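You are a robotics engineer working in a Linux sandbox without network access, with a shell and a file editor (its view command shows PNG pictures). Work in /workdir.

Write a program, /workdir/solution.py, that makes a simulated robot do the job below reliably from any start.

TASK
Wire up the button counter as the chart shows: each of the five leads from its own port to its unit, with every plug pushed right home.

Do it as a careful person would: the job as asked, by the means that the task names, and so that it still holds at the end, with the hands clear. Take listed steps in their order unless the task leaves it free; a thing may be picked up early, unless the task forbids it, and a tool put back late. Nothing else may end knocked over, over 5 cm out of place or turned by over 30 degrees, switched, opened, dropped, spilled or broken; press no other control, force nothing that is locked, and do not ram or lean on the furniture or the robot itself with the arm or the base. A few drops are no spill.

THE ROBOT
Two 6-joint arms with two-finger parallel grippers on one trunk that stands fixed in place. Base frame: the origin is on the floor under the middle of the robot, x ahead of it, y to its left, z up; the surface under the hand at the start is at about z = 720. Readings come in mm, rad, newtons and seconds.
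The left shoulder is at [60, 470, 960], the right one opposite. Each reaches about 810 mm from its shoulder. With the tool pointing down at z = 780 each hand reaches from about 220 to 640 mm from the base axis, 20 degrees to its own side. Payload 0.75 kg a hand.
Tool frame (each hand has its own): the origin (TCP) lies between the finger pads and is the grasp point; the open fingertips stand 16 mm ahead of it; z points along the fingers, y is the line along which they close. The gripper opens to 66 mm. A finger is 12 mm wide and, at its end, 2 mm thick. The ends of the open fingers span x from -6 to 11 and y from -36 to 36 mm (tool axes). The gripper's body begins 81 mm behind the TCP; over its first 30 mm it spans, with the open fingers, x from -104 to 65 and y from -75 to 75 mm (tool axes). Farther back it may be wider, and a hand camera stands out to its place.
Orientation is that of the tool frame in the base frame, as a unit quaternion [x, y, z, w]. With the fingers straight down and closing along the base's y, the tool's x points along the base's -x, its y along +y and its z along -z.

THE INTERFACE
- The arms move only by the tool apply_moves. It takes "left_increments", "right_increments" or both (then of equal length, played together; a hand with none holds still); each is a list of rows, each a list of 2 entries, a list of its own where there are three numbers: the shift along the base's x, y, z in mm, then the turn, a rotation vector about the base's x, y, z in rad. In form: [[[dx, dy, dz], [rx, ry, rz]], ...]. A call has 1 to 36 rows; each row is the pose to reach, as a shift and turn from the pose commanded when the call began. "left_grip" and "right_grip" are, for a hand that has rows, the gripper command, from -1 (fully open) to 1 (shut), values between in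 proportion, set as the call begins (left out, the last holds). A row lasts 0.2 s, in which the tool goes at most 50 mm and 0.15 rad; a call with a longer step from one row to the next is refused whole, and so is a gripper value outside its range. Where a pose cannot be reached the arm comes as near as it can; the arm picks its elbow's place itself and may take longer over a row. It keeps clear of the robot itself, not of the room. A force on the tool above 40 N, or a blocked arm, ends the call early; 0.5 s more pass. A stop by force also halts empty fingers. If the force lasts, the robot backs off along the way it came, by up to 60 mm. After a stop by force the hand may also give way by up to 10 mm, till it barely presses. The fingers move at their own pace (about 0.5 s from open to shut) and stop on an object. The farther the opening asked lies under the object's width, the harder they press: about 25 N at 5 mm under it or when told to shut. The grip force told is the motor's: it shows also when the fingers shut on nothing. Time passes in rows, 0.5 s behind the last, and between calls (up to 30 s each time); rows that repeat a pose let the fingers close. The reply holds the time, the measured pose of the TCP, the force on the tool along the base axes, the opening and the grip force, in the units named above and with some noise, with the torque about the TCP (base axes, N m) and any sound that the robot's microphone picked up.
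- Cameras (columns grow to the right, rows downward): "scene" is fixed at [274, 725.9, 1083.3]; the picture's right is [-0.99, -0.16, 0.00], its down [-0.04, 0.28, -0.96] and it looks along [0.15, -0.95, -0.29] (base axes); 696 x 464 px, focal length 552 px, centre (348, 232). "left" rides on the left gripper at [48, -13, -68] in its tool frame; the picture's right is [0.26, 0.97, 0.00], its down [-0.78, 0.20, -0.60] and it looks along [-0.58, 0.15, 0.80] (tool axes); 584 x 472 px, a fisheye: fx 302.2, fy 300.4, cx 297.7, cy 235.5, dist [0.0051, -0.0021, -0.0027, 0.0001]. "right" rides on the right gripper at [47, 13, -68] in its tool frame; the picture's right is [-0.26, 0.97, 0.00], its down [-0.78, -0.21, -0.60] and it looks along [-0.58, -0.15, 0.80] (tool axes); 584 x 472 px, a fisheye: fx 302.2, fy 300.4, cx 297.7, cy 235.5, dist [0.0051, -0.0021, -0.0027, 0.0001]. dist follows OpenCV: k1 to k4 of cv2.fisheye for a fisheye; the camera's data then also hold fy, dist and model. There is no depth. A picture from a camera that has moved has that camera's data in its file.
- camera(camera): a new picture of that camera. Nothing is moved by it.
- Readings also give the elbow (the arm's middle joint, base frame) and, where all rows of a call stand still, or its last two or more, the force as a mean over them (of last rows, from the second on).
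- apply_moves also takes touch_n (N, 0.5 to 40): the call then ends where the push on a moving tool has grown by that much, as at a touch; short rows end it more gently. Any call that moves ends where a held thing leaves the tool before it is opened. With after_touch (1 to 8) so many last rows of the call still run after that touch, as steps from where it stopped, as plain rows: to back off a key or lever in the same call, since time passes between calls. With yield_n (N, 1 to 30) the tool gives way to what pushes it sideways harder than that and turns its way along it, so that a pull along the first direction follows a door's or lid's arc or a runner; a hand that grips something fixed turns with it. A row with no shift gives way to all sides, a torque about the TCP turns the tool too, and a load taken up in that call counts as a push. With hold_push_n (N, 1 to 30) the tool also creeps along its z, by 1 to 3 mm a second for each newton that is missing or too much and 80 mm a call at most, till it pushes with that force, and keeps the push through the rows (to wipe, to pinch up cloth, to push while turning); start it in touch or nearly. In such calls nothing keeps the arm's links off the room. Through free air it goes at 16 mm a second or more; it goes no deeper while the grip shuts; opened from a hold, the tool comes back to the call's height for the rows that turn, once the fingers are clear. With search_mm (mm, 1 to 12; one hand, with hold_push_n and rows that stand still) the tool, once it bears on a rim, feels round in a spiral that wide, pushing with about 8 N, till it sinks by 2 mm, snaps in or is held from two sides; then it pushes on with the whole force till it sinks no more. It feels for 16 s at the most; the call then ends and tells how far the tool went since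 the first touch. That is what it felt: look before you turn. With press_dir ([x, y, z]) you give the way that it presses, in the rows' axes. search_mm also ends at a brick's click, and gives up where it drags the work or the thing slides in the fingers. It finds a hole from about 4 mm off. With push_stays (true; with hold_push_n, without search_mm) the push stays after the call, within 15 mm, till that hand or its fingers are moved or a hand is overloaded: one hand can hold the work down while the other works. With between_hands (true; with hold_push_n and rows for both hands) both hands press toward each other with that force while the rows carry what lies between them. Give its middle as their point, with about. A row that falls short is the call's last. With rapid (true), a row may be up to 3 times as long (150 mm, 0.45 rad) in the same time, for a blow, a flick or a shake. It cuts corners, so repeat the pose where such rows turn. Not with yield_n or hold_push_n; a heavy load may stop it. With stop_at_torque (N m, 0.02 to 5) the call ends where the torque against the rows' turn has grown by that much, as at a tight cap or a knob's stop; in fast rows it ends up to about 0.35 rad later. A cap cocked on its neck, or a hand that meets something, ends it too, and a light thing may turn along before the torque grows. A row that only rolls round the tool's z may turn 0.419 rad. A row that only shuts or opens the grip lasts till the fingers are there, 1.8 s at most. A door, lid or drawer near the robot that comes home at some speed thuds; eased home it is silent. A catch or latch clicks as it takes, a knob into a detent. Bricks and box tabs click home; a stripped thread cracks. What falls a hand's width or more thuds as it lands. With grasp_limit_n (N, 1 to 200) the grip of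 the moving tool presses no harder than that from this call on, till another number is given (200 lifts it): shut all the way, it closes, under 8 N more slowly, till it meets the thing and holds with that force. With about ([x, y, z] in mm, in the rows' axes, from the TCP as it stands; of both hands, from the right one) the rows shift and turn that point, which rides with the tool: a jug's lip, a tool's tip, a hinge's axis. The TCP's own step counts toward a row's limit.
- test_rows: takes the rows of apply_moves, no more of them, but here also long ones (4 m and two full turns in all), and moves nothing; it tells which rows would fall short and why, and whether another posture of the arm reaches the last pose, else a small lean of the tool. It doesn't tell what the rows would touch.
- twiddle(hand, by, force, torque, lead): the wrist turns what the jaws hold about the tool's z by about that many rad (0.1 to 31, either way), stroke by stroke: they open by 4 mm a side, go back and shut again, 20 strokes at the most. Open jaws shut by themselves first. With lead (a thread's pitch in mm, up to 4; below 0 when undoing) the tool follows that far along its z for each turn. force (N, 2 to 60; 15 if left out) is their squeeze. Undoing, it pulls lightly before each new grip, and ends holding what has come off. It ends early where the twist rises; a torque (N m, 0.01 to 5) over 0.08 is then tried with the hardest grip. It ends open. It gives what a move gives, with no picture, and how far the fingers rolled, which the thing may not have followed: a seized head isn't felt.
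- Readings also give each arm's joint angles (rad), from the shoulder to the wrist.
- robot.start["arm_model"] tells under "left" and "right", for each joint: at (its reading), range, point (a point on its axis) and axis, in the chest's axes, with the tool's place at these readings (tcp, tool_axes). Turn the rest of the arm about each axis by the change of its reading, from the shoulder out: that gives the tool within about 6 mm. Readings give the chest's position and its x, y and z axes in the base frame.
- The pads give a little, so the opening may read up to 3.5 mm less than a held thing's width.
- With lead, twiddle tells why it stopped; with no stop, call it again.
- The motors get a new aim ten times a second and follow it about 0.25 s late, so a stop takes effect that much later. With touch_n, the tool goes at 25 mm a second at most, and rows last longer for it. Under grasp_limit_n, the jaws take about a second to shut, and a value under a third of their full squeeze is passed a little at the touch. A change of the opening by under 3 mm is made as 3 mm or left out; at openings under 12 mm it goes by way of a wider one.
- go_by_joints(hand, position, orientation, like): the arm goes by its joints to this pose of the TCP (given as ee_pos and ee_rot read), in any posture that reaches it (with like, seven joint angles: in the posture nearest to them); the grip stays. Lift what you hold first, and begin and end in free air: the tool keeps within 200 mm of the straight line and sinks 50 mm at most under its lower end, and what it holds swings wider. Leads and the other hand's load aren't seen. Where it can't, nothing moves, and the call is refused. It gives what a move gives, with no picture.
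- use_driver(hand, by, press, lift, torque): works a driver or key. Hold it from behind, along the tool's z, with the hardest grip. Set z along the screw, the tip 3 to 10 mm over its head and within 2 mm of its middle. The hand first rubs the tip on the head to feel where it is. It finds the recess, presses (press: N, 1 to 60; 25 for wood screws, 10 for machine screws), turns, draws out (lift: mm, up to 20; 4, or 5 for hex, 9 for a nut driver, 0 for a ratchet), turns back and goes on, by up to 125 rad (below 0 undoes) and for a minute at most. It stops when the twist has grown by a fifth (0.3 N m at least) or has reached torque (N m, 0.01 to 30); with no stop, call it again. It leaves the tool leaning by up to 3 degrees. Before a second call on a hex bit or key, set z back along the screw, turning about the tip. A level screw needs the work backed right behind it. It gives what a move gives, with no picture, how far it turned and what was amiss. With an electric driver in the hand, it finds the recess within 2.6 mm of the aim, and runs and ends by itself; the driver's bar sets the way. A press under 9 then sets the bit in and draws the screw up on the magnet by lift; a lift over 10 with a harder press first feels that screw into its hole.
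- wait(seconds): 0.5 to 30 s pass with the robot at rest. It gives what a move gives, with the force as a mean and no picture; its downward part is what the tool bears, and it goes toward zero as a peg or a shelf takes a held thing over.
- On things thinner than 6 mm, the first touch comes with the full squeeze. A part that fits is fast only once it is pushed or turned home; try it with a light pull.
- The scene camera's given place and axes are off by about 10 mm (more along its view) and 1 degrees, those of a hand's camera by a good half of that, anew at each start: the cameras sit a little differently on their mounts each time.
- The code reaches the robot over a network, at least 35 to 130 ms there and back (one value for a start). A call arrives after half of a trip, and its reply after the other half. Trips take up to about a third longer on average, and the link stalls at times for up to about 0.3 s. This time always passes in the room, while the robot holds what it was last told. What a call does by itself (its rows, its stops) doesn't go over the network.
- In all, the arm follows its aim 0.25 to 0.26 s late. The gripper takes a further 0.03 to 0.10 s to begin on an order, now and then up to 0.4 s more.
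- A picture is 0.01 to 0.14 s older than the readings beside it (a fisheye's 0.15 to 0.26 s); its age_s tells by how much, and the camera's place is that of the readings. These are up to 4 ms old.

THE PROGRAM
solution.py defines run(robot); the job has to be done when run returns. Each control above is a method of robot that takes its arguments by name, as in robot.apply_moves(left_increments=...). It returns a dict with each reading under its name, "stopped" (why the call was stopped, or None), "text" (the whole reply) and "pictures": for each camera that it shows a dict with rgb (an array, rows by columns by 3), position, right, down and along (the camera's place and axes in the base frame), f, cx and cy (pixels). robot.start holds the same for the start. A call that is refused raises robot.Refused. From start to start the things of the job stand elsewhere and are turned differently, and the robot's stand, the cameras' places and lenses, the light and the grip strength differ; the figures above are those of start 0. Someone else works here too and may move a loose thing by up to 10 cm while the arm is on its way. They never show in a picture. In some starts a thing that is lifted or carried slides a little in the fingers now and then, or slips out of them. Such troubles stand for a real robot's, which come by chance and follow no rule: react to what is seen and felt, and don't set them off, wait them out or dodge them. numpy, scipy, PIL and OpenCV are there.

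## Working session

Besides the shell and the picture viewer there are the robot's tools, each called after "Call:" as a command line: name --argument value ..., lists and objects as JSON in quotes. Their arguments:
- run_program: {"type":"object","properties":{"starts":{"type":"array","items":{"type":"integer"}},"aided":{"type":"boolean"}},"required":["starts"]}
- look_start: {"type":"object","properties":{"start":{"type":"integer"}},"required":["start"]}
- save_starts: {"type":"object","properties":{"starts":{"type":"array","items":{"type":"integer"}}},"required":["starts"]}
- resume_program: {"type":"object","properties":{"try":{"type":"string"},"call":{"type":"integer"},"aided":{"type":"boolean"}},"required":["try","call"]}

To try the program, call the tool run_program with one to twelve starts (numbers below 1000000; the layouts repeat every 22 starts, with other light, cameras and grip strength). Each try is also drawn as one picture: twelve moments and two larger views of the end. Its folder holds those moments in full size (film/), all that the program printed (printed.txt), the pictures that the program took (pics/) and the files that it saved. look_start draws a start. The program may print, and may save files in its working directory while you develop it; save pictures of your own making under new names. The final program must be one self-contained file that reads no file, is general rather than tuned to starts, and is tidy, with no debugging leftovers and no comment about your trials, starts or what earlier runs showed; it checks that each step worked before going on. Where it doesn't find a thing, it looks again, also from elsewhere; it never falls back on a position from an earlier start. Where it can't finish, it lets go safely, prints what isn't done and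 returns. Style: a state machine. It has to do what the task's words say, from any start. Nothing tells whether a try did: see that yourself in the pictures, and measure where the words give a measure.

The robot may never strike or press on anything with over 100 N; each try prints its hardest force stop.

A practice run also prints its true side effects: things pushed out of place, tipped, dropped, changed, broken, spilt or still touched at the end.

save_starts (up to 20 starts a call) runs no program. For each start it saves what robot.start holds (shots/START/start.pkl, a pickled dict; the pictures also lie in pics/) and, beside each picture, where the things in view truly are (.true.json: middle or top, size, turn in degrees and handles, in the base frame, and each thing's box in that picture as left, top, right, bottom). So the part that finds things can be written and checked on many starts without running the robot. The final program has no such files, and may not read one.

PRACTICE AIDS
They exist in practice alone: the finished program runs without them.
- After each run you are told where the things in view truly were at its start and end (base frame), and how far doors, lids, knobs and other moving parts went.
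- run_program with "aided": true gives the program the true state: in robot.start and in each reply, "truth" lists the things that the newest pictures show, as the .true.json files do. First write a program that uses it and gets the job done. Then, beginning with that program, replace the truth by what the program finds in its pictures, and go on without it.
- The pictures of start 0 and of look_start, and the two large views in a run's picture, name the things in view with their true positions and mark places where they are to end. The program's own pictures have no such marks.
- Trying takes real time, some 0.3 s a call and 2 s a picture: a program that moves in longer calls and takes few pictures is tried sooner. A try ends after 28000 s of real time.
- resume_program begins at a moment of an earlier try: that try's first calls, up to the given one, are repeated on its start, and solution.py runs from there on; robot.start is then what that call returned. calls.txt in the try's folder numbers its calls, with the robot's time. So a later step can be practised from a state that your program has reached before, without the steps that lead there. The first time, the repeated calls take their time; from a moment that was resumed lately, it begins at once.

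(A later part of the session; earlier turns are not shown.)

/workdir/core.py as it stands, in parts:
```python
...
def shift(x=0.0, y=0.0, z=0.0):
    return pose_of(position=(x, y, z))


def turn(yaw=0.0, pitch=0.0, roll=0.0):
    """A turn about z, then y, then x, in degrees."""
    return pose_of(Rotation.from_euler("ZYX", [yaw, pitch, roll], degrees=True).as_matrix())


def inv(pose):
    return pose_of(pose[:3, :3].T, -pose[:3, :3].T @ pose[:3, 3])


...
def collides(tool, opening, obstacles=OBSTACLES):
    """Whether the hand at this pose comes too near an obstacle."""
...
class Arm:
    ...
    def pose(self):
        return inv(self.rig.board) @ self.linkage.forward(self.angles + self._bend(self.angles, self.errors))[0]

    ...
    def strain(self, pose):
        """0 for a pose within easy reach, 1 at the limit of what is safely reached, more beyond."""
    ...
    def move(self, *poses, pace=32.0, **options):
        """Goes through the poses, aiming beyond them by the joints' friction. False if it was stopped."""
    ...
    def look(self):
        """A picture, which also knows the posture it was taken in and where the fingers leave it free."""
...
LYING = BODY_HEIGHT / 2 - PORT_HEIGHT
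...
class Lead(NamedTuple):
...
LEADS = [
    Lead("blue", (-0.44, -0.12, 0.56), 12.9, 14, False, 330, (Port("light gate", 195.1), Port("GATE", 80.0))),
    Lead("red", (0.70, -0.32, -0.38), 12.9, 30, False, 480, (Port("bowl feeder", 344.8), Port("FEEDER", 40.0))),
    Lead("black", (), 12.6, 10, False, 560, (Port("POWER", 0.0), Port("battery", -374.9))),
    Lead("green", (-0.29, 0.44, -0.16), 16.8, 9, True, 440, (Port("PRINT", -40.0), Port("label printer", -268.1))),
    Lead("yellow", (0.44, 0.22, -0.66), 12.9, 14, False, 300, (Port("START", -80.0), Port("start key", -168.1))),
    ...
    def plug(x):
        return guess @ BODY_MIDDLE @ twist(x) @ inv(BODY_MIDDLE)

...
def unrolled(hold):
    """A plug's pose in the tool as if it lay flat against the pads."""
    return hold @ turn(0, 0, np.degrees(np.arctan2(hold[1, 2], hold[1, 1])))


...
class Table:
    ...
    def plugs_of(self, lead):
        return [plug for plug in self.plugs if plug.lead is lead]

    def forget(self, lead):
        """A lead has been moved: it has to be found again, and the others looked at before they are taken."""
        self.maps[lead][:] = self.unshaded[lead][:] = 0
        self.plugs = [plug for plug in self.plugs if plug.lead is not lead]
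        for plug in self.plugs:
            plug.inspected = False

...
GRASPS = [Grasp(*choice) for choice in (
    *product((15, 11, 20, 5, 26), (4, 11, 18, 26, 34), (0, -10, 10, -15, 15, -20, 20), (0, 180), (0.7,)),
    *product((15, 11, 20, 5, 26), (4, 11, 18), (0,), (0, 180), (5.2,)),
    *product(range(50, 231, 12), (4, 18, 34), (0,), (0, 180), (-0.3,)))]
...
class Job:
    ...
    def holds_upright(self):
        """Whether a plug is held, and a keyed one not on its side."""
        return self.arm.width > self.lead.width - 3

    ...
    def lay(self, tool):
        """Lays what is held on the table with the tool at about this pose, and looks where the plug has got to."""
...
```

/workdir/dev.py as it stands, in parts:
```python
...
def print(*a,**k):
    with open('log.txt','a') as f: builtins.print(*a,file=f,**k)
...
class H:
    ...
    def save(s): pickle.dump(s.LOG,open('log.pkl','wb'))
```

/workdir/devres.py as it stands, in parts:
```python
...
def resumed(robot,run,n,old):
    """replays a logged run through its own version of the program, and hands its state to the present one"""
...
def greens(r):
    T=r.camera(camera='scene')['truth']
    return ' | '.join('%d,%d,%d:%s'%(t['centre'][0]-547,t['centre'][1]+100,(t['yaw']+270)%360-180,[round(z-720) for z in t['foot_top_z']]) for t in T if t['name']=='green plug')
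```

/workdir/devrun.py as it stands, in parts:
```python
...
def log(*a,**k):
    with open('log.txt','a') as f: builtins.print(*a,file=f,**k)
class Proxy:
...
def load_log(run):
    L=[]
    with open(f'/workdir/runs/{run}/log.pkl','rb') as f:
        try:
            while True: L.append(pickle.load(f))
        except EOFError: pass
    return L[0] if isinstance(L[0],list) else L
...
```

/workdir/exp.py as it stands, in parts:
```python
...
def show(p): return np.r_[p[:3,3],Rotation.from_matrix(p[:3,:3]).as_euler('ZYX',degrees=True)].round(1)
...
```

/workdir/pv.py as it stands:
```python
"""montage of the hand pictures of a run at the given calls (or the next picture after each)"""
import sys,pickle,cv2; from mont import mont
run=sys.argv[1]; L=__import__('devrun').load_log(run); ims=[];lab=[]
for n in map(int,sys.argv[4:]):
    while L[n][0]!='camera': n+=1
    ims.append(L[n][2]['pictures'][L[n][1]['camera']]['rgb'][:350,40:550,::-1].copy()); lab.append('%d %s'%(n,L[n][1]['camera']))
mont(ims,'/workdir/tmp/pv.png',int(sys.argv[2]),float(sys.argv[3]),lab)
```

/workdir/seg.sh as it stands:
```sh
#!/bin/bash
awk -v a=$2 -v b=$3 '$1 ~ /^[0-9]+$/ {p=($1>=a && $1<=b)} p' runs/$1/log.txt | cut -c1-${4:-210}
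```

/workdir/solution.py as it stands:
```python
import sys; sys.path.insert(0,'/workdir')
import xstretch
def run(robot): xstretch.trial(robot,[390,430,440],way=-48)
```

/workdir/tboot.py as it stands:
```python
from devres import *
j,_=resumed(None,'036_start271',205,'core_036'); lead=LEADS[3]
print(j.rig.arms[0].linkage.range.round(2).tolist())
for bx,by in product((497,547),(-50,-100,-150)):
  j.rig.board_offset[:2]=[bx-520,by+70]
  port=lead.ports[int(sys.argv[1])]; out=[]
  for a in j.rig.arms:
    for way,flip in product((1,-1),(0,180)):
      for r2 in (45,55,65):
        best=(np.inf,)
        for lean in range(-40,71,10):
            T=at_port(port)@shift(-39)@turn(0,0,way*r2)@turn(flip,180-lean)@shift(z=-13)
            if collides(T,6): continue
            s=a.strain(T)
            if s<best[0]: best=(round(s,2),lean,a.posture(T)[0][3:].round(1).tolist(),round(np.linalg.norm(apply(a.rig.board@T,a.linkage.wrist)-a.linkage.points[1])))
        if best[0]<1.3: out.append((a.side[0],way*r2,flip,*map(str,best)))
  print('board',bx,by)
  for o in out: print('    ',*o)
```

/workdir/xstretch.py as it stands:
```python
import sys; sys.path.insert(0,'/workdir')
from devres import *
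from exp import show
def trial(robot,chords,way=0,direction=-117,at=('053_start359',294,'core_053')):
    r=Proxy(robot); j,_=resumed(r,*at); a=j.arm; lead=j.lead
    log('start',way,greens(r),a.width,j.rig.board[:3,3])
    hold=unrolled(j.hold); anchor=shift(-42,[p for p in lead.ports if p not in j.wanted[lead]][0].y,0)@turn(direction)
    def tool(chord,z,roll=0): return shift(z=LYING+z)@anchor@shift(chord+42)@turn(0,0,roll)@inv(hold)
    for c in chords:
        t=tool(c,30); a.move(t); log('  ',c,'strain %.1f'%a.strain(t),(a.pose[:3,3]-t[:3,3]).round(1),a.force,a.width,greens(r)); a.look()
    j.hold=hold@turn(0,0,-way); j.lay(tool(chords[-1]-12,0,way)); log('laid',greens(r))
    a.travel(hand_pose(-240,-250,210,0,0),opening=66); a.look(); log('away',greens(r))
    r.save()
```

```bash
cd /workdir && for n in 037 038 039 040 041 042 043 044 045 046 047; do d=$(ls -d runs/${n}_*); echo "== $d: $(tail -n +2 $d/solution.py | head -3 | tr '\n' ' ' | cut -c1-160)"; head -12 $d/log.txt | cut -c1-150; done; sed -i 's/port=lead.ports\[0\]/port=lead.ports[int(sys.argv[1])]/' tboot.py; python tboot.py 1 | awk 'NR==1 || /board/ || $3==180' | head -50
```

```text
== runs/037_start271: from devres import * def run(robot):     r=Proxy(robot); j,_=resumed(r,'036_start271',205,'core_036'); a=j.arm; hold=unrolled(j.hold) 
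start -185,4,-75:[0, 17] | -132,-415,-39:[0, 17]
60 0 0.0 -180,-61,170:[98, 115] | -132,-415,106:[0, 17]
60 30 0.0 -180,-63,20:[98, 119] | -132,-415,102:[0, 17]
60 45 0.0 -181,-64,20:[95, 116] | -132,-415,99:[0, 17]
60 60 0.2 -179,-65,20:[95, 114] | -132,-415,95:[0, 17]
60 75 0.4 -178,-66,20:[96, 112] | -132,-415,86:[0, 17]
60 90 0.6 -179,-66,20:[96, 108] | -132,-415,58:[0, 17]
60 100 7.6 -179,-66,20:[91, 106] | -132,-415,7:[0, 17]
60 45 0.0 -179,-63,20:[97, 117] | -132,-415,103:[0, 17]
0 45 0.2 -178,-63,20:[36, 57] | -132,-415,-2:[0, 17]
-33 45 0.3 -178,-64,20:[3, 24] | -132,-415,-47:[0, 17]
open -180,-57,24:[0, 18] | -132,-415,-38:[0, 17]
== runs/038_start271: from devres import * def run(robot):     r=Proxy(robot); j,_=resumed(r,'036_start271',205,'core_036'); j.way=1; a=j.arm 
   grip 27 26.9 [-2.2 -4.6  3.3] -180,-41,25:[0, 17] | -132,-415,-45:[0, 17]
0 set_down -> turn_over -180,-41,25:[0, 17]
   grip 0 5.3 [-3.5 -2.7  6. ] -179,-40,-54:[0, 18] | -132,-415,-47:[0, 17]
   grip 13 12.2 [-5.6 -4.  12.6] -178,-37,36:[0, 21] | -132,-415,-48:[0, 17]
8 turn_over -> survey -181,-34,29:[0, 17] | -132,-415,-37:[0, 17]
21 survey -> choose 
25 choose -> inspect 
25 inspect -> choose 
27 choose -> inspect 
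27 inspect -> choose 
29 choose -> approach 
29 approach -> grasp 
== runs/039_start271: from devres import * def run(robot):     r=Proxy(robot); j,_=resumed(r,'036_start271',205,'core_036'); j.way=1; a=j.arm; lead=j.lead 
1 shut 5.3 -179,-40,-51:[0, 18] | -132,-415,-48:[0, 17]
14
   [ 1.4 -2.2 -2.1] 5.3 -178,-43,-31:[2, 20]
   [-0.3 -0.8  0.4] 5.3 -178,-44,33:[3, 26] | -132,-415,-56:[0, 17]
   [ 0.  -0.6 -0.3] 5.3 -177,-45,35:[4, 21] | -132,-415,-59:[0, 17]
   [1.6 1.  3.7] 5.3 -175,-43,35:[0, 18] | -132,-415,-58:[0, 17]
23
open 8.3 -175,-43,34:[0, 21] | -132,-415,-53:[0, 17]
26
open 14.5 -180,-36,26:[0, 17] | -132,-415,-37:[0, 17]
away -180,-36,26:[0, 17] | -132,-415,-37:[0, 17]
-1 shut 6.0 -180,-35,-48:[0, 18] | -132,-415,-39:[0, 17]
== runs/040_start271: from devres import * def run(robot):     r=Proxy(robot); j,_=resumed(r,'036_start271',205,'core_036'); a=j.arm; lead=j.lead 
start -184,-321,-51:[0, 17] | -139,-430,144:[0, 12]
== runs/041_start271: from devres import * def run(robot):     r=Proxy(robot); j,_=resumed(r,'036_start271',90,'core_036'); a=j.arm; lead=LEADS[3] 
start -72,-34,38:[0, 17] | -118,-394,-108:[0, 17]
== runs/042_start271: from devres import * def run(robot):     r=Proxy(robot); j,_=resumed(r,'036_start271',195,'core_036'); a=j.arm; lead=LEADS[3] 
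start -185,4,45:[0, 17] | -132,-415,-39:[0, 17]
trail [[-160.0, 44.0], [-183.0, 12.0], [-204.0, -22.0], [-223.0, -56.0], [-244.0, -90.0], [-266.0, -124.0], [-281.0, -160.0], [-284.0, -199.0], [-286.
trail [[-109.0, -461.0], [-126.0, -425.0], [-142.0, -388.0], [-157.0, -351.0], [-176.0, -316.0], [-195.0, -281.0], [-211.0, -244.0], [-230.0, -209.0],
== runs/043_start271: from devres import * from exp import show def run(robot): 
start -185,4,45:[0, 17] | -132,-415,-39:[0, 17]
trail [[-160.0, 44.0], [-183.0, 12.0], [-204.0, -22.0], [-223.0, -56.0], [-244.0, -90.0], [-266.0, -124.0], [-281.0, -159.0], [-284.0, -199.0], [-287.
trail [[-110.0, -461.0], [-126.0, -425.0], [-142.0, -388.0], [-157.0, -351.0], [-176.0, -316.0], [-195.0, -281.0], [-211.0, -244.0], [-230.0, -209.0],
plan -2.3661528423996723 Grasp(back=194, lean=4, roll=0, flip=180, clear=-0.3) [-279.4 -143.5  -39.5   66.7    0.     0. ] [-177.3   20.1  -39.3   53.
grasp
survey 26.9
   10 0 strain 0.1 [1.6 2.7 4.2] 26.9 -191,4,37:[0, 17]
   35 0 strain 0.0 [0.5 1.2 1.5] 26.9 -191,4,37:[0, 17]
   35 30 strain 0.0 [0.6 0.7 1.4] 26.9 -191,4,37:[0, 17]
   35 50 strain 0.0 [-0.7  0.3 -0.2] 26.9 -191,4,37:[0, 17]
   35 70 strain 0.7 [1.7 0.5 4.3] 26.9 -191,4,37:[0, 17]
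collides 90 10.373891243598226
== runs/044_start271: from xbend import * def run(robot): trial(robot,1,-95) 
start 1 -95 -185,4,-75:[0, 17] | -132,-415,-39:[0, 17] 10.8
[-164.6 -299.5  -39.5  -63.1    0.     0. ] [-175.1   17.1  -39.5   54.3    0.     0. ]
skip 55 0 70 inf
skip 25 0 60 inf
skip 25 -47.5 60 inf
   25 -95 60 strain 0.0 [-0.2 -0.3 -2. ] 10.8 -220,-262,-163:[18, 38] | -115,-473,-170:[0, 17]
   25 -95 48 strain 0.0 [-1.4 -1.3 -1. ] 10.8 -221,-263,-164:[19, 42]
laid -252,-269,174:[-2, 25] | -114,-474,-156:[0, 17]
away -252,-269,174:[-2, 25] | -114,-474,-156:[0, 17]
== runs/045_start271: from xbend import * def run(robot): trial(robot,1,-95) 
start 1 -95 -185,4,-74:[0, 17] | -132,-415,-39:[0, 17] 10.8
[-175.1   17.1  -39.5   54.3    0.     0. ] [-175.1   17.1  -39.5   54.3    0.     0. ]
   8 0 0 strain 0.0 [-0.3 -0.9 -2.1] 10.8 -185,3,-177:[6, 23] | -132,-415,-33:[0, 17]
   55 0 0 strain 0.0 [-0.7  0.3 -0.8] 10.8 -186,4,124:[54, 71] | -132,-415,96:[0, 17]
skip 55 0 70 0.6656464557037727
   25 0 60 strain 0.6 [-0.8 -0.2  0.8] 10.8 -181,0,54:[22, 41] | -132,-415,-52:[0, 17]
   25 -47.5 60 strain 1.1 [0.6 0.6 0.4] 10.8 -169,-23,7:[22, 41]
skip 25 -95 60 inf
skip 25 -95 48 inf
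laid -173,-46,13:[3, 24] | -139,-399,-21:[0, 17]
away -173,-46,13:[3, 24] | -139,-399,-21:[0, 17]
== runs/046_start271: from xbend import * def run(robot): trial(robot,-1,-95) 
start -1 -95 -185,4,-74:[0, 17] | -132,-415,-39:[0, 17] 10.8
[-175.1   17.1  -39.5   54.3    0.     0. ] [-175.1   17.1  -39.5   54.3    0.     0. ]
   8 0 0 strain 0.0 [-0.1 -0.9 -2.4] 10.8 -185,3,-177:[5, 23] | -132,-415,-33:[0, 17]
   55 0 0 strain 0.0 [-0.8  0.1 -0.1] 10.8 -186,4,130:[55, 72] | -132,-415,97:[0, 17]
skip 55 0 70 inf
skip 25 0 60 inf
skip 25 -47.5 60 66.40788438263438
skip 25 -95 60 2.02768039928466
skip 25 -95 48 1.3858354723328195
laid -166,-28,139:[89, 111] | -173,-333,116:[0, 12]
away -143,-28,-55:[2, 22] | -164,-327,1:[0, 17]
== runs/047_start271: import devsol def flat(s,name,to): return name=='grasp' and s.lead.keyed and 15<s.arm.width<16.5 def run(robot): devsol.run(robot,most=260,resume=('036_start271
[[-3.05, 3.05], [-1.82, 1.22], [0.03, 3.11], [-3.05, 3.05], [-1.83, 2.2], [-3.05, 3.05]]
board 497 -50
     r 65 180 1.12 -30 [2.0, 1.1, 1.4] 316
     r -45 180 0.01 -30 [-1.2, 1.1, -1.8] 411
     r -55 180 0.03 -30 [-1.2, 1.2, -1.9] 431
     r -65 180 0.26 -40 [-1.4, 1.3, -1.8] 418
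board 497 -100
     r 45 180 0.97 -30 [1.9, 0.8, 1.4] 301
     r 55 180 0.89 -30 [1.8, 1.0, 1.4] 310
     r 65 180 0.82 -30 [1.8, 1.1, 1.5] 322
     r -45 180 0.0 -30 [-1.3, 1.0, -1.7] 379
     r -55 180 0.0 -30 [-1.3, 1.1, -1.8] 397
     r -65 180 0.17 -30 [-1.3, 1.3, -1.8] 415
board 497 -150
     r 45 180 0.65 -30 [1.7, 0.8, 1.5] 309
     r 55 180 0.58 -30 [1.6, 1.0, 1.5] 321
     r 65 180 0.53 -30 [1.6, 1.2, 1.5] 336
     r -45 180 0.24 -30 [-1.4, 0.9, -1.7] 350
     r -55 180 0.21 -30 [-1.4, 1.1, -1.7] 367
     r -65 180 0.21 -30 [-1.4, 1.2, -1.7] 384
board 547 -50
     r 65 180 1.02 -30 [1.9, 1.1, 1.6] 362
     r -45 180 0.0 -30 [-1.2, 1.1, -1.9] 448
     r -55 180 0.21 -40 [-1.4, 1.1, -1.8] 435
     r -65 180 0.43 -40 [-1.4, 1.3, -1.9] 451
board 547 -100
     r 45 180 0.78 -30 [1.8, 0.7, 1.6] 349
     r 55 180 0.77 -30 [1.8, 0.9, 1.6] 357
     r 65 180 0.76 -30 [1.8, 1.1, 1.6] 368
     r -45 180 0.0 -30 [-1.3, 1.0, -1.9] 419
     r -55 180 0.05 -30 [-1.3, 1.1, -1.9] 435
     r -65 180 0.37 -30 [-1.3, 1.3, -2.0] 451
board 547 -150
     r 45 180 0.51 -30 [1.6, 0.8, 1.6] 357
     r 55 180 0.51 -30 [1.6, 1.0, 1.6] 367
     r 65 180 0.51 -30 [1.6, 1.1, 1.7] 380
     r -45 180 0.19 -30 [-1.4, 0.9, -1.8] 393
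     r -55 180 0.21 -30 [-1.4, 1.1, -1.8] 408
     r -65 180 0.25 -30 [-1.5, 1.2, -1.9] 423head: cannot open 'runs/047_start271/log.txt' for reading: No such file or directory
```

```bash
cd /workdir && python tboot.py 0 | awk '/board/ || $3==180 || $3==0' | head -70
```

```text
board 497 -50
     r 45 0 1.21 20 [2.0, 0.4, -1.2] 408
     r -45 0 0.86 70 [-1.6, 1.3, 1.6] 497
     r -55 0 1.01 70 [-1.6, 1.3, 1.4] 507
     r -65 0 1.15 70 [-1.6, 1.4, 1.3] 516
     r -45 180 1.16 -40 [-1.0, 1.4, -2.1] 566
     l -45 0 0.73 10 [0.9, 0.4, 0.2] 550
     l -55 0 0.74 10 [1.5, 0.4, -0.4] 536
     l -45 180 0.97 -40 [-1.9, 0.3, -0.0] 522
board 497 -100
     r 45 0 1.18 20 [2.0, 0.5, -1.3] 380
     r -45 0 0.53 60 [-1.5, 1.2, 1.6] 475
     r -55 0 0.72 70 [-1.7, 1.3, 1.6] 465
     r -65 0 0.86 70 [-1.7, 1.4, 1.4] 474
     r -45 180 0.66 -40 [-1.1, 1.3, -1.9] 523
     r -55 180 0.99 -40 [-1.1, 1.5, -2.0] 542
     l -45 0 1.09 20 [0.3, 0.3, 0.8] 573
     l -55 0 1.22 10 [1.2, 0.4, 0.1] 573
     l -45 180 1.13 -40 [-1.3, 0.3, -0.6] 565
     l -55 180 1.23 -40 [-2.0, 0.3, 0.2] 553
board 497 -150
     r 45 0 1.07 20 [1.9, 0.5, -1.4] 358
     r -45 0 0.25 50 [-1.4, 1.2, 1.5] 456
     r -55 0 0.47 60 [-1.6, 1.3, 1.6] 447
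     r -65 0 0.67 60 [-1.6, 1.4, 1.4] 460
     r -45 180 0.3 -40 [-1.2, 1.2, -1.8] 481
     r -55 180 0.6 -40 [-1.2, 1.4, -1.9] 500
     r -65 180 0.91 -40 [-1.2, 1.5, -2.0] 518
board 547 -50
     r 45 0 0.65 20 [1.7, 0.4, -0.9] 448
     r -45 0 1.04 70 [-1.7, 1.2, 1.5] 519
     r -55 0 1.19 70 [-1.7, 1.3, 1.4] 529
     l -45 0 0.97 20 [0.6, 0.3, 0.5] 565
     l -55 0 1.0 20 [1.5, 0.2, -0.4] 552
     l -45 180 1.23 -40 [-1.6, 0.2, -0.4] 549
board 547 -100
     r 45 0 0.71 20 [1.7, 0.5, -1.0] 424
     r -45 0 0.71 60 [-1.5, 1.2, 1.5] 499
     r -55 0 0.87 70 [-1.7, 1.2, 1.5] 488
     r -65 0 1.0 70 [-1.7, 1.3, 1.3] 497
     r -45 180 0.94 -40 [-1.1, 1.3, -2.0] 550
board 547 -150
     r 45 0 0.67 20 [1.7, 0.5, -1.1] 404
     r -45 0 0.44 50 [-1.4, 1.1, 1.4] 483
     r -55 0 0.62 60 [-1.6, 1.2, 1.5] 473
     r -65 0 0.82 60 [-1.6, 1.3, 1.3] 485
     r -45 180 0.53 -40 [-1.2, 1.2, -1.9] 510
     r -55 180 0.85 -40 [-1.2, 1.4, -2.0] 528
     r -65 180 1.17 -40 [-1.3, 1.5, -2.2] 545
```

```bash
cd /workdir && cat > xtwist.py <<'E'
import sys; sys.path.insert(0,'/workdir')
from devres import *
from exp import show
def green(r): return greens(r).split('|')[-1]
def regrasp(j):
    state=j.survey
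    for _ in range(25):
        name=state.__name__; state=state()
        if name=='lift': return True
def trial(robot,plans,at=('053_start359',294,'core_053')):
    r=Proxy(robot); j,_=resumed(r,*at); lead=j.lead
    for l in LEADS:
        if l is not lead: j.wanted[l][:]=[]
    j.table.plugs=j.table.plugs_of(lead); j.check=j.survey
    for s in j.seatings.values(): s.checked=True
    P=shift(-190,-390,LYING)@turn(-110)
    for k,(way,steps) in enumerate(plans):
        if k and not regrasp(j): log('no grasp'); break
        a=j.arm; log('trial',way,steps,'width',a.width)
        if j.holds_upright(): log('upright'); break
        hold=unrolled(j.hold)
        def tool(z,yaw,roll,pitch=0): return shift(z=z)@P@shift(-45)@turn(yaw,pitch)@shift(45)@turn(0,0,roll)@inv(hold)
        for s in steps:
            if not isinstance(s,tuple): r.wait(seconds=s); continue
            t=tool(*s)
            if collides(t,12) or a.strain(t)>1.5: log('  skip',s,a.strain(t)); continue
            a.move(t); log('  ',s,'strain %.1f'%a.strain(t),(a.pose[:3,3]-t[:3,3]).round(1),a.width)
        j.hold=hold@turn(0,0,-way); j.lay(tool(0,0,way)); a.move(shift(z=30)@a.pose); log('laid',greens(r)); j.table.forget(lead); j.stirred=True
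        for s in j.seatings.values(): s.missed=False
    r.save()
E
cat > solution.py <<'E'
import sys; sys.path.insert(0,'/workdir')
import xtwist
def run(robot): xtwist.trial(robot,[(48,[(60,0,0),(60,0,70),(80,0,90),30,30,(60,0,60)]),(-48,[(60,0,0),(60,0,-70),(80,0,-90),30,30,(60,0,-60)]),
  (48,[(60,0,0),(60,0,70),(60,50,70),(60,-40,70),(60,50,70),(60,-40,70),(60,0,60)]),(-48,[(60,0,0),(60,0,-70),(60,50,-70),(60,-40,-70),(60,50,-70),(60,-40,-70),(60,0,-60)])])
E
```

```text
(no output)
```

Call:
resume_program --try "053_start359" --call 294 --aided true

```text
start 359: the program ran to its end; ended at 706 s after 70 calls; force stops 2, the hardest at 42 N; side effects: none; picture: runs/057_start359/film.png
truly, at the start (base frame, mm): blue lead middle [447.0, 65.0, 722.0]; blue plug middle [451.0, 251.0, 726.0], turned -1.0 degrees; blue plug middle [443.0, -121.0, 726.0], turned 178.0 degrees; red lead middle [423.0, -22.0, 723.0]; red plug middle [416.0, 251.0, 726.0], turned 3.0 degrees; red plug middle [408.0, -295.0, 726.0], turned 177.0 degrees; black lead middle [427.0, -228.0, 722.0]; black plug middle [398.0, 73.0, 726.0], turned 5.0 degrees; black plug middle [444.0, -530.0, 726.0], turned -176.0 degrees; green lead middle [465.0, -183.0, 723.0]; green plug middle [507.0, 56.0, 726.0], turned -7.0 degrees; green plug middle [423.0, -422.0, 726.0], turned 166.0 degrees; yellow lead middle [501.0, -230.0, 723.0]; yellow plug middle [475.0, -56.0, 727.0], turned 14.0 degrees; yellow plug middle [516.0, -405.0, 726.0], turned -174.0 degrees; new sieve middle [387.0, 390.0, 733.0], turned -90.0 degrees
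truly, at the end (base frame, mm): blue lead middle [447.0, 65.0, 722.0]; blue plug middle [451.0, 251.0, 726.0], turned -2.0 degrees; blue plug middle [441.0, -121.0, 726.0], turned 177.0 degrees; red lead middle [400.0, -77.0, 733.0]; red plug middle [400.0, 119.0, 726.0], turned -8.0 degrees; red plug middle [541.0, -60.0, 766.0], turned -90.0 degrees; black lead middle [408.0, -226.0, 728.0]; black plug middle [382.0, 68.0, 726.0], turned -9.0 degrees; black plug middle [530.0, -475.0, 767.0], turned -91.0 degrees; green lead middle [284.0, -313.0, 726.0]; green plug middle [408.0, -145.0, 727.0], turned -68.0 degrees; green plug middle [357.0, -461.0, 733.0], turned 93.0 degrees; yellow lead middle [460.0, -196.0, 743.0]; yellow plug middle [533.0, -180.0, 766.0], turned -89.0 degrees; yellow plug middle [533.0, -268.0, 766.0], turned -90.0 degrees; new sieve middle [387.0, 390.0, 733.0], turned -90.0 degrees
```

```bash
cd /workdir && cat runs/057_start359/log.txt | cut -c1-200
```

```text
trial 48 [(60, 0, 0), (60, 0, 70), (80, 0, 90), 30, 30, (60, 0, 60)] width 10.7
   (60, 0, 0) strain 0.0 [2.6 3.1 0.6] 10.7
  skip (60, 0, 70) inf
  skip (80, 0, 90) inf
  skip (60, 0, 60) inf
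laid -17,-40,0:[40, 53] | -182,-386,112:[0, 19]
trial -48 [(60, 0, 0), (60, 0, -70), (80, 0, -90), 30, 30, (60, 0, -60)] width 10.9
   (60, 0, 0) strain 0.0 [-1.7  0.3 -1.5] 10.9
  skip (60, 0, -70) 0.6580499943064055
  skip (80, 0, -90) 41.877324509932606
   (60, 0, -60) strain 0.3 [-1.   0.4 -0.5] 10.7
laid -17,-40,1:[40, 53] | -188,-380,127:[0, 17]
trial 48 [(60, 0, 0), (60, 0, 70), (60, 50, 70), (60, -40, 70), (60, 50, 70), (60, -40, 70), (60, 0, 60)] width 10.7
   (60, 0, 0) strain 0.0 [-1.   1.1 -1.7] 10.7
  skip (60, 0, 70) inf
  skip (60, 50, 70) inf
   (60, -40, 70) strain 0.0 [-2.   2.7 -1.6] 10.7
  skip (60, 50, 70) inf
   (60, -40, 70) strain 0.0 [-0.9 -0.8 -1. ] 10.7
  skip (60, 0, 60) inf
laid -139,-45,22:[-1, 14] | -190,-361,-177:[-4, 29]
no grasp
```

```bash
cd /workdir && python - <<'E'
from devrun import *
L=load_log('057_start359')
for n,(name,kw,rep) in enumerate(L):
    if n<48: continue
    if name=='camera':
        T=[(t['centre'],t['foot_top_z']) for t in rep.get('truth') or [] if t['name']=='green plug']; print(n,kw['camera'],T)
    else: print(n,len(kw.get('right_increments',[])),rep['right_ee_pos'],rep['right_force'],rep['right_grip_width'],np.round(rep['right_joint angles'],1),(rep['stopped'] or '')[:70],rep.get('heard') or '')
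E
```

```text
48 3 [360.1, -469.3, 738.4] [-4.9, 1.4, 7.0] 26.5 [ 0.2  0.4  0.   2.3 -0.8  0.5  2.2]  
49 3 [361.7, -469.0, 738.5] [-4.9, -0.1, 6.3] 10.7 [ 0.2  0.4  0.   2.3 -0.8  0.5  2.2]  
50 3 [359.6, -471.3, 743.1] [1.5, 0.8, -3.4] 10.7 [ 0.2  0.4  0.   2.3 -0.7  0.5  2.2]  
51 3 [358.4, -451.9, 745.8] [-1.6, -0.5, -2.2] 10.7 [ 0.3  0.4  0.   2.3 -0.7  0.5  2.2]  
52 4 [358.2, -450.4, 795.9] [-0.2, -0.5, -3.8] 10.7 [ 0.3  0.2  0.   2.3 -0.6  0.7  2.1]  
53 right [([530.0, -140.0, 766.0], [760.0, 773.0]), ([354.0, -460.0, 785.0], [776.0, 793.0])]
54 7 [366.6, -466.7, 797.7] [-2.9, -0.5, 1.5] 10.7 [ 0.2  0.3  0.   2.2 -0.4  0.8  2.4]  
55 36 [359.2, -441.1, 789.3] [1.1, 0.8, 1.2] 10.9 [ 0.6  0.6  0.   2.1 -0.9  1.2 -0.7]  
56 16 [348.9, -433.8, 785.1] [1.0, 0.6, 1.2] 10.7 [ 0.7  0.7  0.   2.2 -1.   1.4 -1.9]  pop
57 2 [350.1, -437.4, 785.8] [-1.2, -1.8, -2.4] 10.7 [ 0.7  0.7  0.   2.2 -1.   1.4 -2. ]  
58 36 [354.3, -445.9, 804.3] [1.2, 2.2, -2.4] 10.7 [ 0.7  0.4  0.   2.6 -1.6  1.   1.9]  
59 14 [352.4, -449.7, 767.9] [-1.1, -1.9, 2.6] 10.7 [ 0.6  0.5  0.   2.6 -1.8  0.8  3. ]  
60 3 [354.3, -448.8, 742.1] [-1.7, -1.3, 1.8] 10.7 [ 0.6  0.6  0.   2.6 -1.9  0.9  3. ]  
61 3 [354.5, -449.6, 742.2] [-1.3, -0.1, 0.6] 26.9 [ 0.6  0.6  0.   2.6 -1.9  0.9  3. ]  
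62 5 [320.2, -417.6, 781.0] [2.1, 0.9, -4.5] 26.9 [ 0.8  0.4  0.   2.6 -1.6  0.9  2.9]  
63 5 [304.7, -400.6, 802.9] [2.8, 1.2, -3.4] 49.8 [ 0.9  0.3  0.   2.6 -1.4  0.9  3. ]  
64 right [([408.0, -145.0, 727.0], [719.0, 734.0]), ([357.0, -461.0, 733.0], [716.0, 749.0])]
65 4 [306.4, -401.3, 834.7] [1.3, 2.1, -3.0] 49.8 [ 0.9  0.2  0.   2.6 -1.3  0.9  2.8]  
66 scene [([408.0, -145.0, 727.0], [719.0, 734.0]), ([357.0, -461.0, 733.0], [716.0, 749.0])]
67 15 [395.3, -430.0, 978.8] [-0.4, 1.2, -2.6] 65.7 [ 0.2 -0.2  0.   2.  -0.1  1.1  0.1]  
68 right [([408.0, -145.0, 727.0], [719.0, 734.0]), ([357.0, -461.0, 733.0], [716.0, 749.0])]
69 5 [309.0, -432.9, 981.7] [4.6, 0.9, 0.8] 65.7 [ 0.2 -0.3  0.   2.2 -0.1  1.3  0.1]  
70 right [([408.0, -145.0, 727.0], [719.0, 734.0]), ([357.0, -461.0, 733.0], [716.0, 749.0])]
```

View /workdir/runs/057_start359/film.png

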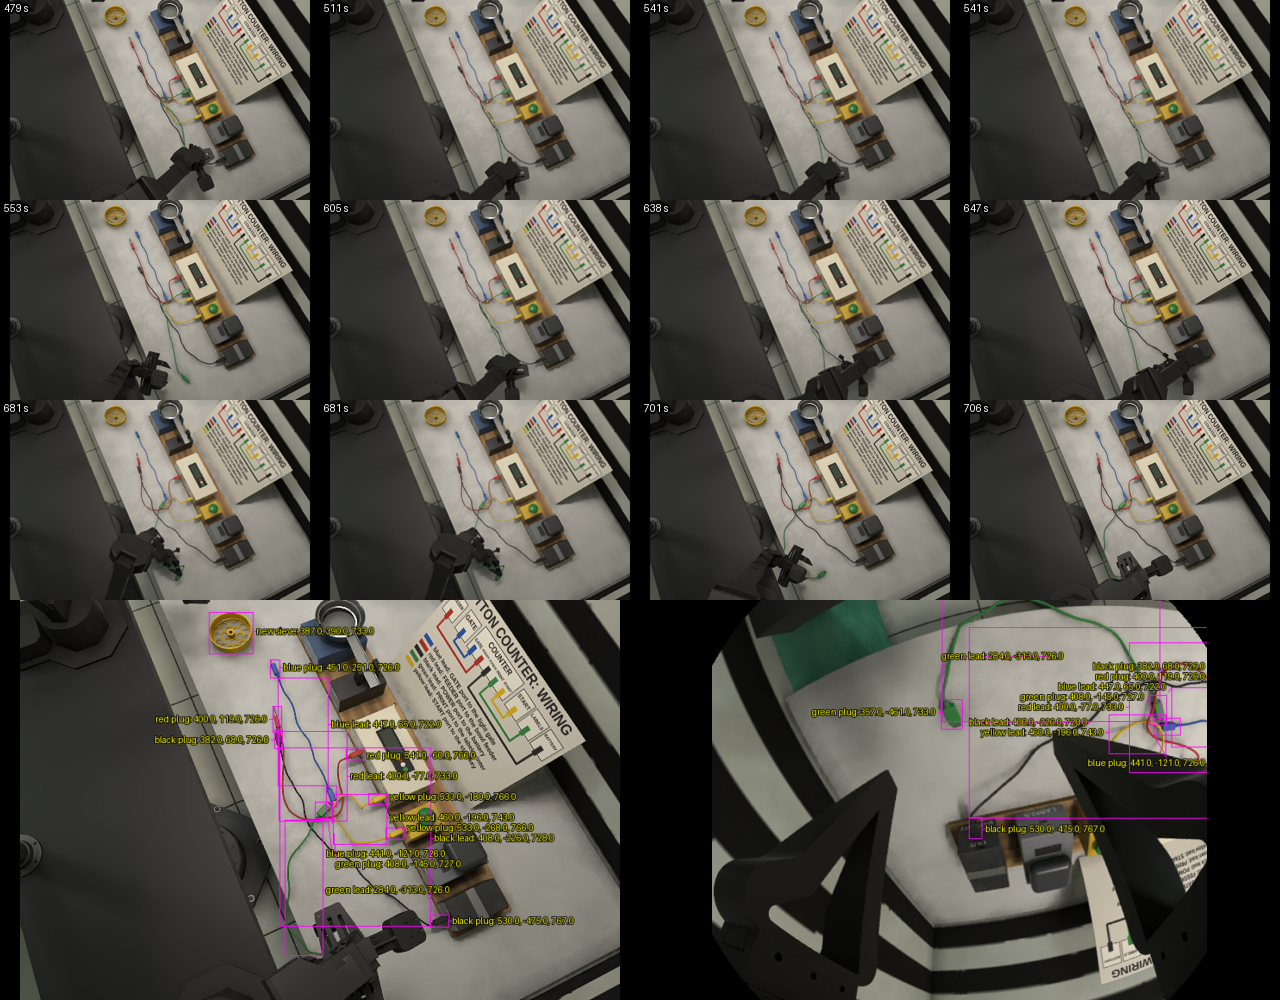

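```bash
cd /workdir && ./seg.sh 053_start359 468 556 170 | grep -v -E 'survey   ->|inspect  ->|approach ->|lift   '; python pv.py 053_start359 4 0.7 470 487 490 493 508 512 527 533
```

```text
 468 choose   -> inspect green [-176, -364, -41, -113, 2, 4] 1.77 right (15, 11, 0, 0, 0.7) label printer direct slide [ 8. 18.] err [-1.5, -5.4, -2.8, -163.1, 2.2]
 470 choose   -> approach green [-176, -360, -40, -114, 1, -2] 1.82 right (15, 11, 0, 0, 0.7) label printer direct slide [ 8. 18.] err [-1.0, -0.7, -1.9, -164.5, 0.7]
      shut 10.7 32.8
 473 grasp    -> lift w 10.7/32 err [  0.7  -1.7  -3.  -12.4  -0. ] roll 0 pads [-17.1   0.   -1.3]
 481 set_down -> survey 
 490 choose   -> inspect green [-149, -318, -39, 28, -2, -12] 1.79 right (15, 4, 10, 0, 0.7) label printer direct slide [-18. -10.] err [2.0, 0.4, -6.1, 172.4, 3.4]
 492 choose   -> approach green [-151, -318, -37, 27, -4, 0] 1.72 right (15, 4, 10, 0, 0.7) label printer direct slide [-18.  -9.] err [-0.0, 0.6, -4.5, 170.6, 0.9]
      shut 18.5 32.8
 495 grasp    -> lift w 18.5/32 err [  1.3   1.4  -2.  173.9   3.9] roll 0 pads [-18.3   0.   -0.8]
 503 present  -> set_down w 10.9/33 err [-0.7  0.8 -3.1 70.9 28. ] roll 0 pads [-18.3   0.   -0.8]
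 503 set_down -> survey 
 511 choose   -> approach green [-213, -339, -40, -13, -1, -24] 1.64 right (15, 4, -10, 0, 0.7) label printer direct slide [-19.   5.] err [-10.0, -1.9, -4.7, 178.9, -0.7
      shut 10.9 32.8
 514 grasp    -> lift w 10.9/32 err [  -7.8   -0.4   -5.1 -177.8   -0. ] roll 0 pads [-19.5   0.   -0.6]
 522 set_down -> survey 
 530 choose   -> inspect green [-147, -276, -41, 66, 2, -25] 1.61 right (15, 4, 0, 0, 0.7) label printer direct slide [ -8. -18.] err [-1.1, 0.5, -5.0, -177.4, 2.0]
 532 choose   -> approach green [-146, -275, -40, 63, 1, -4] 1.70 right (15, 4, 0, 0, 0.7) label printer direct slide [ -9. -18.] err [-0.4, 1.1, -3.9, -180.0, 0.7]
      shut 10.9 33.1
 535 grasp    -> lift w 10.9/33 err [ 0.1 -1.3 -3.  55.6  2. ] roll 0 pads [-15.4   0.   -1.7]
 544 set_down -> survey 
 552 choose   -> approach green [-178, -328, -40, 10, 3, 63] 1.71 right (15, 4, 10, 0, 0.7) label printer direct slide [-20.  -4.] err [-5.9, -3.0, -3.7, 179.4, 3.3]
      shut 10.9 32.8
 555 grasp    -> lift w 10.9/32 err [ 1.4  1.4 -5.4 24.   4.9] roll 0 pads [-20.8   0.   -1.3]
```

View /workdir/tmp/pv.png

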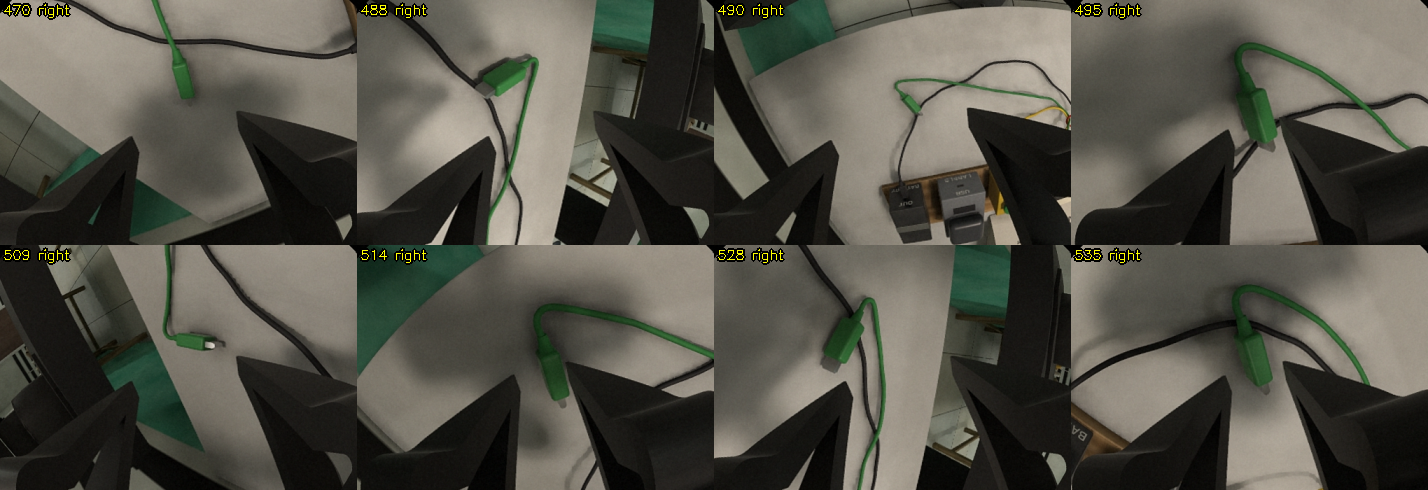

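```bash
cd /workdir && cat > thook.py <<'E'
from devres import *
j,_=resumed(None,'053_start359',294,'core_053'); lead=LEADS[3]; hold=unrolled(j.hold)
for bx,by in ((497,-50),(547,-50),(497,-150),(547,-150)):
  j.rig.board_offset[:2]=[bx-520,by+70]
  for a,x,y in ((0,-140,-300),(0,-140,-100),(0,-140,60),(1,-140,60)):
    a=j.rig.arms[a]; out=[]
    for yaw in range(-90,91,30):
        best=[]
        for way in (1,-1):
            m=0
            for roll in (45,60,70,80,90,100):
                T=shift(x,y,LYING+85)@turn(yaw,0,way*roll)@inv(hold)
                if collides(T,12) or a.strain(T)>1.1: break
                m=roll
            best.append(way*m)
        out.append('%4d:%3d/%-4d'%(yaw,*best))
    print(bx,by,a.side[0],y,*out)
E
python thook.py
```

```text
497 -50 r -300  -90:  0/-45   -60:  0/-60   -30:  0/-80     0:100/-100   30: 80/-60    60: 60/-45    90: 45/0   
497 -50 r -100  -90:  0/-45   -60:  0/0     -30:  0/-45     0: 45/-60    30: 80/-60    60: 60/-45    90: 45/-45 
497 -50 r 60  -90:  0/0     -60:  0/0     -30:  0/0       0: 45/0      30: 80/0      60: 70/-60    90:  0/-60 
497 -50 l 60  -90: 60/0     -60: 60/-60   -30: 45/-80     0:  0/-45    30:  0/0      60:  0/0      90:  0/0   
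547 -50 r -300  -90:  0/-45   -60:  0/-60   -30:  0/-80     0:100/-100   30: 80/-100   60: 60/-45    90: 45/0   
547 -50 r -100  -90:  0/0     -60:  0/0     -30:  0/0       0: 60/-45    30: 80/-80    60: 60/-60    90: 45/-45 
547 -50 r 60  -90:  0/0     -60:  0/0     -30:  0/0       0: 45/0      30: 80/0      60: 45/-60    90:  0/-60 
547 -50 l 60  -90: 60/0     -60: 60/-60   -30:  0/-80     0:  0/-45    30:  0/0      60:  0/0      90:  0/0   
497 -150 r -300  -90:  0/-45   -60:  0/-60   -30: 60/-80     0:100/-100   30: 80/-60    60: 60/0      90: 45/0   
497 -150 r -100  -90:  0/-45   -60:  0/-60   -30:  0/-60     0: 90/-90    30: 80/-60    60: 60/-45    90: 45/0   
497 -150 r 60  -90:  0/0     -60:  0/0     -30:  0/0       0: 45/-45    30: 80/-60    60: 70/-60    90: 45/-60 
497 -150 l 60  -90: 60/0     -60:  0/0     -30:  0/-80     0:  0/0      30:  0/-45    60:  0/-45    90:  0/0   
547 -150 r -300  -90:  0/-45   -60:  0/-60   -30: 90/-80     0:100/-100   30: 80/-100   60: 60/0      90: 45/0   
547 -150 r -100  -90:  0/-45   -60:  0/-45   -30:  0/-60     0: 90/-80    30: 80/-100   60: 60/-60    90: 45/0   
547 -150 r 60  -90:  0/0     -60:  0/0     -30:  0/0       0: 45/0      30: 80/-60    60: 70/-60    90:  0/-45 
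547 -150 l 60  -90: 70/0     -60:  0/0     -30:  0/-80     0:  0/-45    30:  0/-45    60:  0/-45    90:  0/0   
```

```bash
cd /workdir && cat > xhook.py <<'E'
import sys; sys.path.insert(0,'/workdir')
from devres import *
import core
from exp import show
def trial(robot,yaw,over,lay,at=('053_start359',294,'core_053'),where=(-150,-300)):
    r=Proxy(robot); j,_=resumed(r,*at); lead=j.lead; a=j.arm
    for l in LEADS:
        if l is not lead: j.wanted[l][:]=[]
    j.table.plugs=j.table.plugs_of(lead); j.check=j.survey
    for s in j.seatings.values(): s.checked=True
    hold=unrolled(j.hold); P=shift(*where,LYING)@turn(yaw)
    def tool(z,roll): return shift(z=z)@P@turn(0,0,roll)@inv(hold)
    for s in ((85,0),(85,over/2),(85,over),(60,(over+lay)/2)):
        t=tool(*s)
        if collides(t,12) or a.strain(t)>1.5: log('  skip',s,a.strain(t)); continue
        a.move(t); log('  ',s,'strain %.1f'%a.strain(t),(a.pose[:3,3]-t[:3,3]).round(1),a.width)
    a.look()
    j.hold=hold@turn(0,0,-lay); j.lay(tool(0,lay)); log('laid',greens(r)); j.table.forget(lead); j.stirred=True
    core.GRASPS[:]=[g for g in core.GRASPS if g.roll==-15*np.sign(lay) and not g.flip]
    state=j.survey
    for _ in range(25):
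        name=state.__name__; state=state()
        if name=='choose': log('  plan',j.plan.grasp,show(j.plan.plug.pose),j.plan.direct)
        if name in('grasp','lift','present'): log(name,a.width,greens(r))
        if name=='present' or state.__name__=='set_down': log('->',state.__name__); break
    r.save()
E
cat > solution.py <<'E'
import sys; sys.path.insert(0,'/workdir')
import xhook
def run(robot): xhook.trial(robot,0,95,48)
E
```

```text
(no output)
```

Call:
resume_program --try "053_start359" --call 294 --aided true

```text
start 359: the program ran to its end; ended at 518 s after 31 calls; force stops 0; side effects: count green lead b is still touched; picture: runs/058_start359/film.png
truly, at the start (base frame, mm): blue lead middle [447.0, 65.0, 722.0]; blue plug middle [451.0, 251.0, 726.0], turned -1.0 degrees; blue plug middle [443.0, -121.0, 726.0], turned 178.0 degrees; red lead middle [423.0, -22.0, 723.0]; red plug middle [416.0, 251.0, 726.0], turned 3.0 degrees; red plug middle [408.0, -295.0, 726.0], turned 177.0 degrees; black lead middle [427.0, -228.0, 722.0]; black plug middle [398.0, 73.0, 726.0], turned 5.0 degrees; black plug middle [444.0, -530.0, 726.0], turned -176.0 degrees; green lead middle [465.0, -183.0, 723.0]; green plug middle [507.0, 56.0, 726.0], turned -7.0 degrees; green plug middle [423.0, -422.0, 726.0], turned 166.0 degrees; yellow lead middle [501.0, -230.0, 723.0]; yellow plug middle [475.0, -56.0, 727.0], turned 14.0 degrees; yellow plug middle [516.0, -405.0, 726.0], turned -174.0 degrees; new sieve middle [387.0, 390.0, 733.0], turned -90.0 degrees
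truly, at the end (base frame, mm): blue lead middle [447.0, 65.0, 722.0]; blue plug middle [451.0, 251.0, 726.0], turned -2.0 degrees; blue plug middle [441.0, -121.0, 726.0], turned 177.0 degrees; red lead middle [421.0, -21.0, 734.0]; red plug middle [404.0, 215.0, 726.0], turned -11.0 degrees; red plug middle [541.0, -60.0, 766.0], turned -90.0 degrees; black lead middle [421.0, -236.0, 729.0]; black plug middle [387.0, 64.0, 726.0], turned 6.0 degrees; black plug middle [530.0, -475.0, 766.0], turned -90.0 degrees; green lead middle [374.0, -233.0, 746.0]; green plug middle [530.0, -140.0, 766.0], turned -90.0 degrees; green plug middle [361.0, -399.0, 787.0], turned 77.0 degrees; yellow lead middle [455.0, -201.0, 743.0]; yellow plug middle [533.0, -180.0, 766.0], turned -90.0 degrees; yellow plug middle [533.0, -268.0, 766.0], turned -90.0 degrees; new sieve middle [387.0, 390.0, 733.0], turned -90.0 degrees
```

```bash
cd /workdir && cat runs/058_start359/log.txt | cut -c1-200; sed -i 's/0,95,48/0,-95,-48/' solution.py
```

```text
   (85, 0) strain 0.2 [1.9 1.2 0. ] 10.7
   (85, 47.5) strain 0.0 [-0.4  2.  -0.7] 10.7
   (85, 95) strain 0.4 [ 0.5 -0.1 -1.7] 10.7
   (60, 71.5) strain 0.0 [-0.   0.5 -1.7] 10.7
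laid -17,-40,0:[40, 53] | -166,-303,-11:[0, 20]
  plan Grasp(back=5, lean=18, roll=-15, flip=0, clear=0.7) [-149.9 -306.9  -39.5  -13.3    0.7    4.1] False
  plan Grasp(back=15, lean=11, roll=-15, flip=0, clear=0.7) [-149.2 -307.6  -38.2  -10.5   -1.6   14. ] True
grasp 10.9 -17,-40,0:[40, 53] | -166,-303,166:[0, 21]
lift 10.9 -17,-40,0:[40, 53] | -186,-299,167:[57, 77]
-> set_down
```

Call:
resume_program --try "053_start359" --call 294 --aided true

```text
start 359: the program ran to its end; ended at 526 s after 30 calls; force stops 0; side effects: none; picture: runs/059_start359/film.png
truly, at the start (base frame, mm): blue lead middle [447.0, 65.0, 722.0]; blue plug middle [451.0, 251.0, 726.0], turned -1.0 degrees; blue plug middle [443.0, -121.0, 726.0], turned 178.0 degrees; red lead middle [423.0, -22.0, 723.0]; red plug middle [416.0, 251.0, 726.0], turned 3.0 degrees; red plug middle [408.0, -295.0, 726.0], turned 177.0 degrees; black lead middle [427.0, -228.0, 722.0]; black plug middle [398.0, 73.0, 726.0], turned 5.0 degrees; black plug middle [444.0, -530.0, 726.0], turned -176.0 degrees; green lead middle [465.0, -183.0, 723.0]; green plug middle [507.0, 56.0, 726.0], turned -7.0 degrees; green plug middle [423.0, -422.0, 726.0], turned 166.0 degrees; yellow lead middle [501.0, -230.0, 723.0]; yellow plug middle [475.0, -56.0, 727.0], turned 14.0 degrees; yellow plug middle [516.0, -405.0, 726.0], turned -174.0 degrees; new sieve middle [387.0, 390.0, 733.0], turned -90.0 degrees
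truly, at the end (base frame, mm): blue lead middle [447.0, 65.0, 722.0]; blue plug middle [451.0, 251.0, 726.0], turned -2.0 degrees; blue plug middle [441.0, -121.0, 726.0], turned 177.0 degrees; red lead middle [420.0, -22.0, 734.0]; red plug middle [403.0, 214.0, 726.0], turned -11.0 degrees; red plug middle [541.0, -60.0, 766.0], turned -90.0 degrees; black lead middle [422.0, -236.0, 729.0]; black plug middle [387.0, 64.0, 726.0], turned 6.0 degrees; black plug middle [530.0, -475.0, 766.0], turned -90.0 degrees; green lead middle [384.0, -234.0, 734.0]; green plug middle [530.0, -140.0, 766.0], turned -90.0 degrees; green plug middle [380.0, -433.0, 728.0], turned 70.0 degrees; yellow lead middle [455.0, -201.0, 743.0]; yellow plug middle [533.0, -180.0, 766.0], turned -90.0 degrees; yellow plug middle [533.0, -268.0, 766.0], turned -90.0 degrees; new sieve middle [387.0, 390.0, 733.0], turned -90.0 degrees
```

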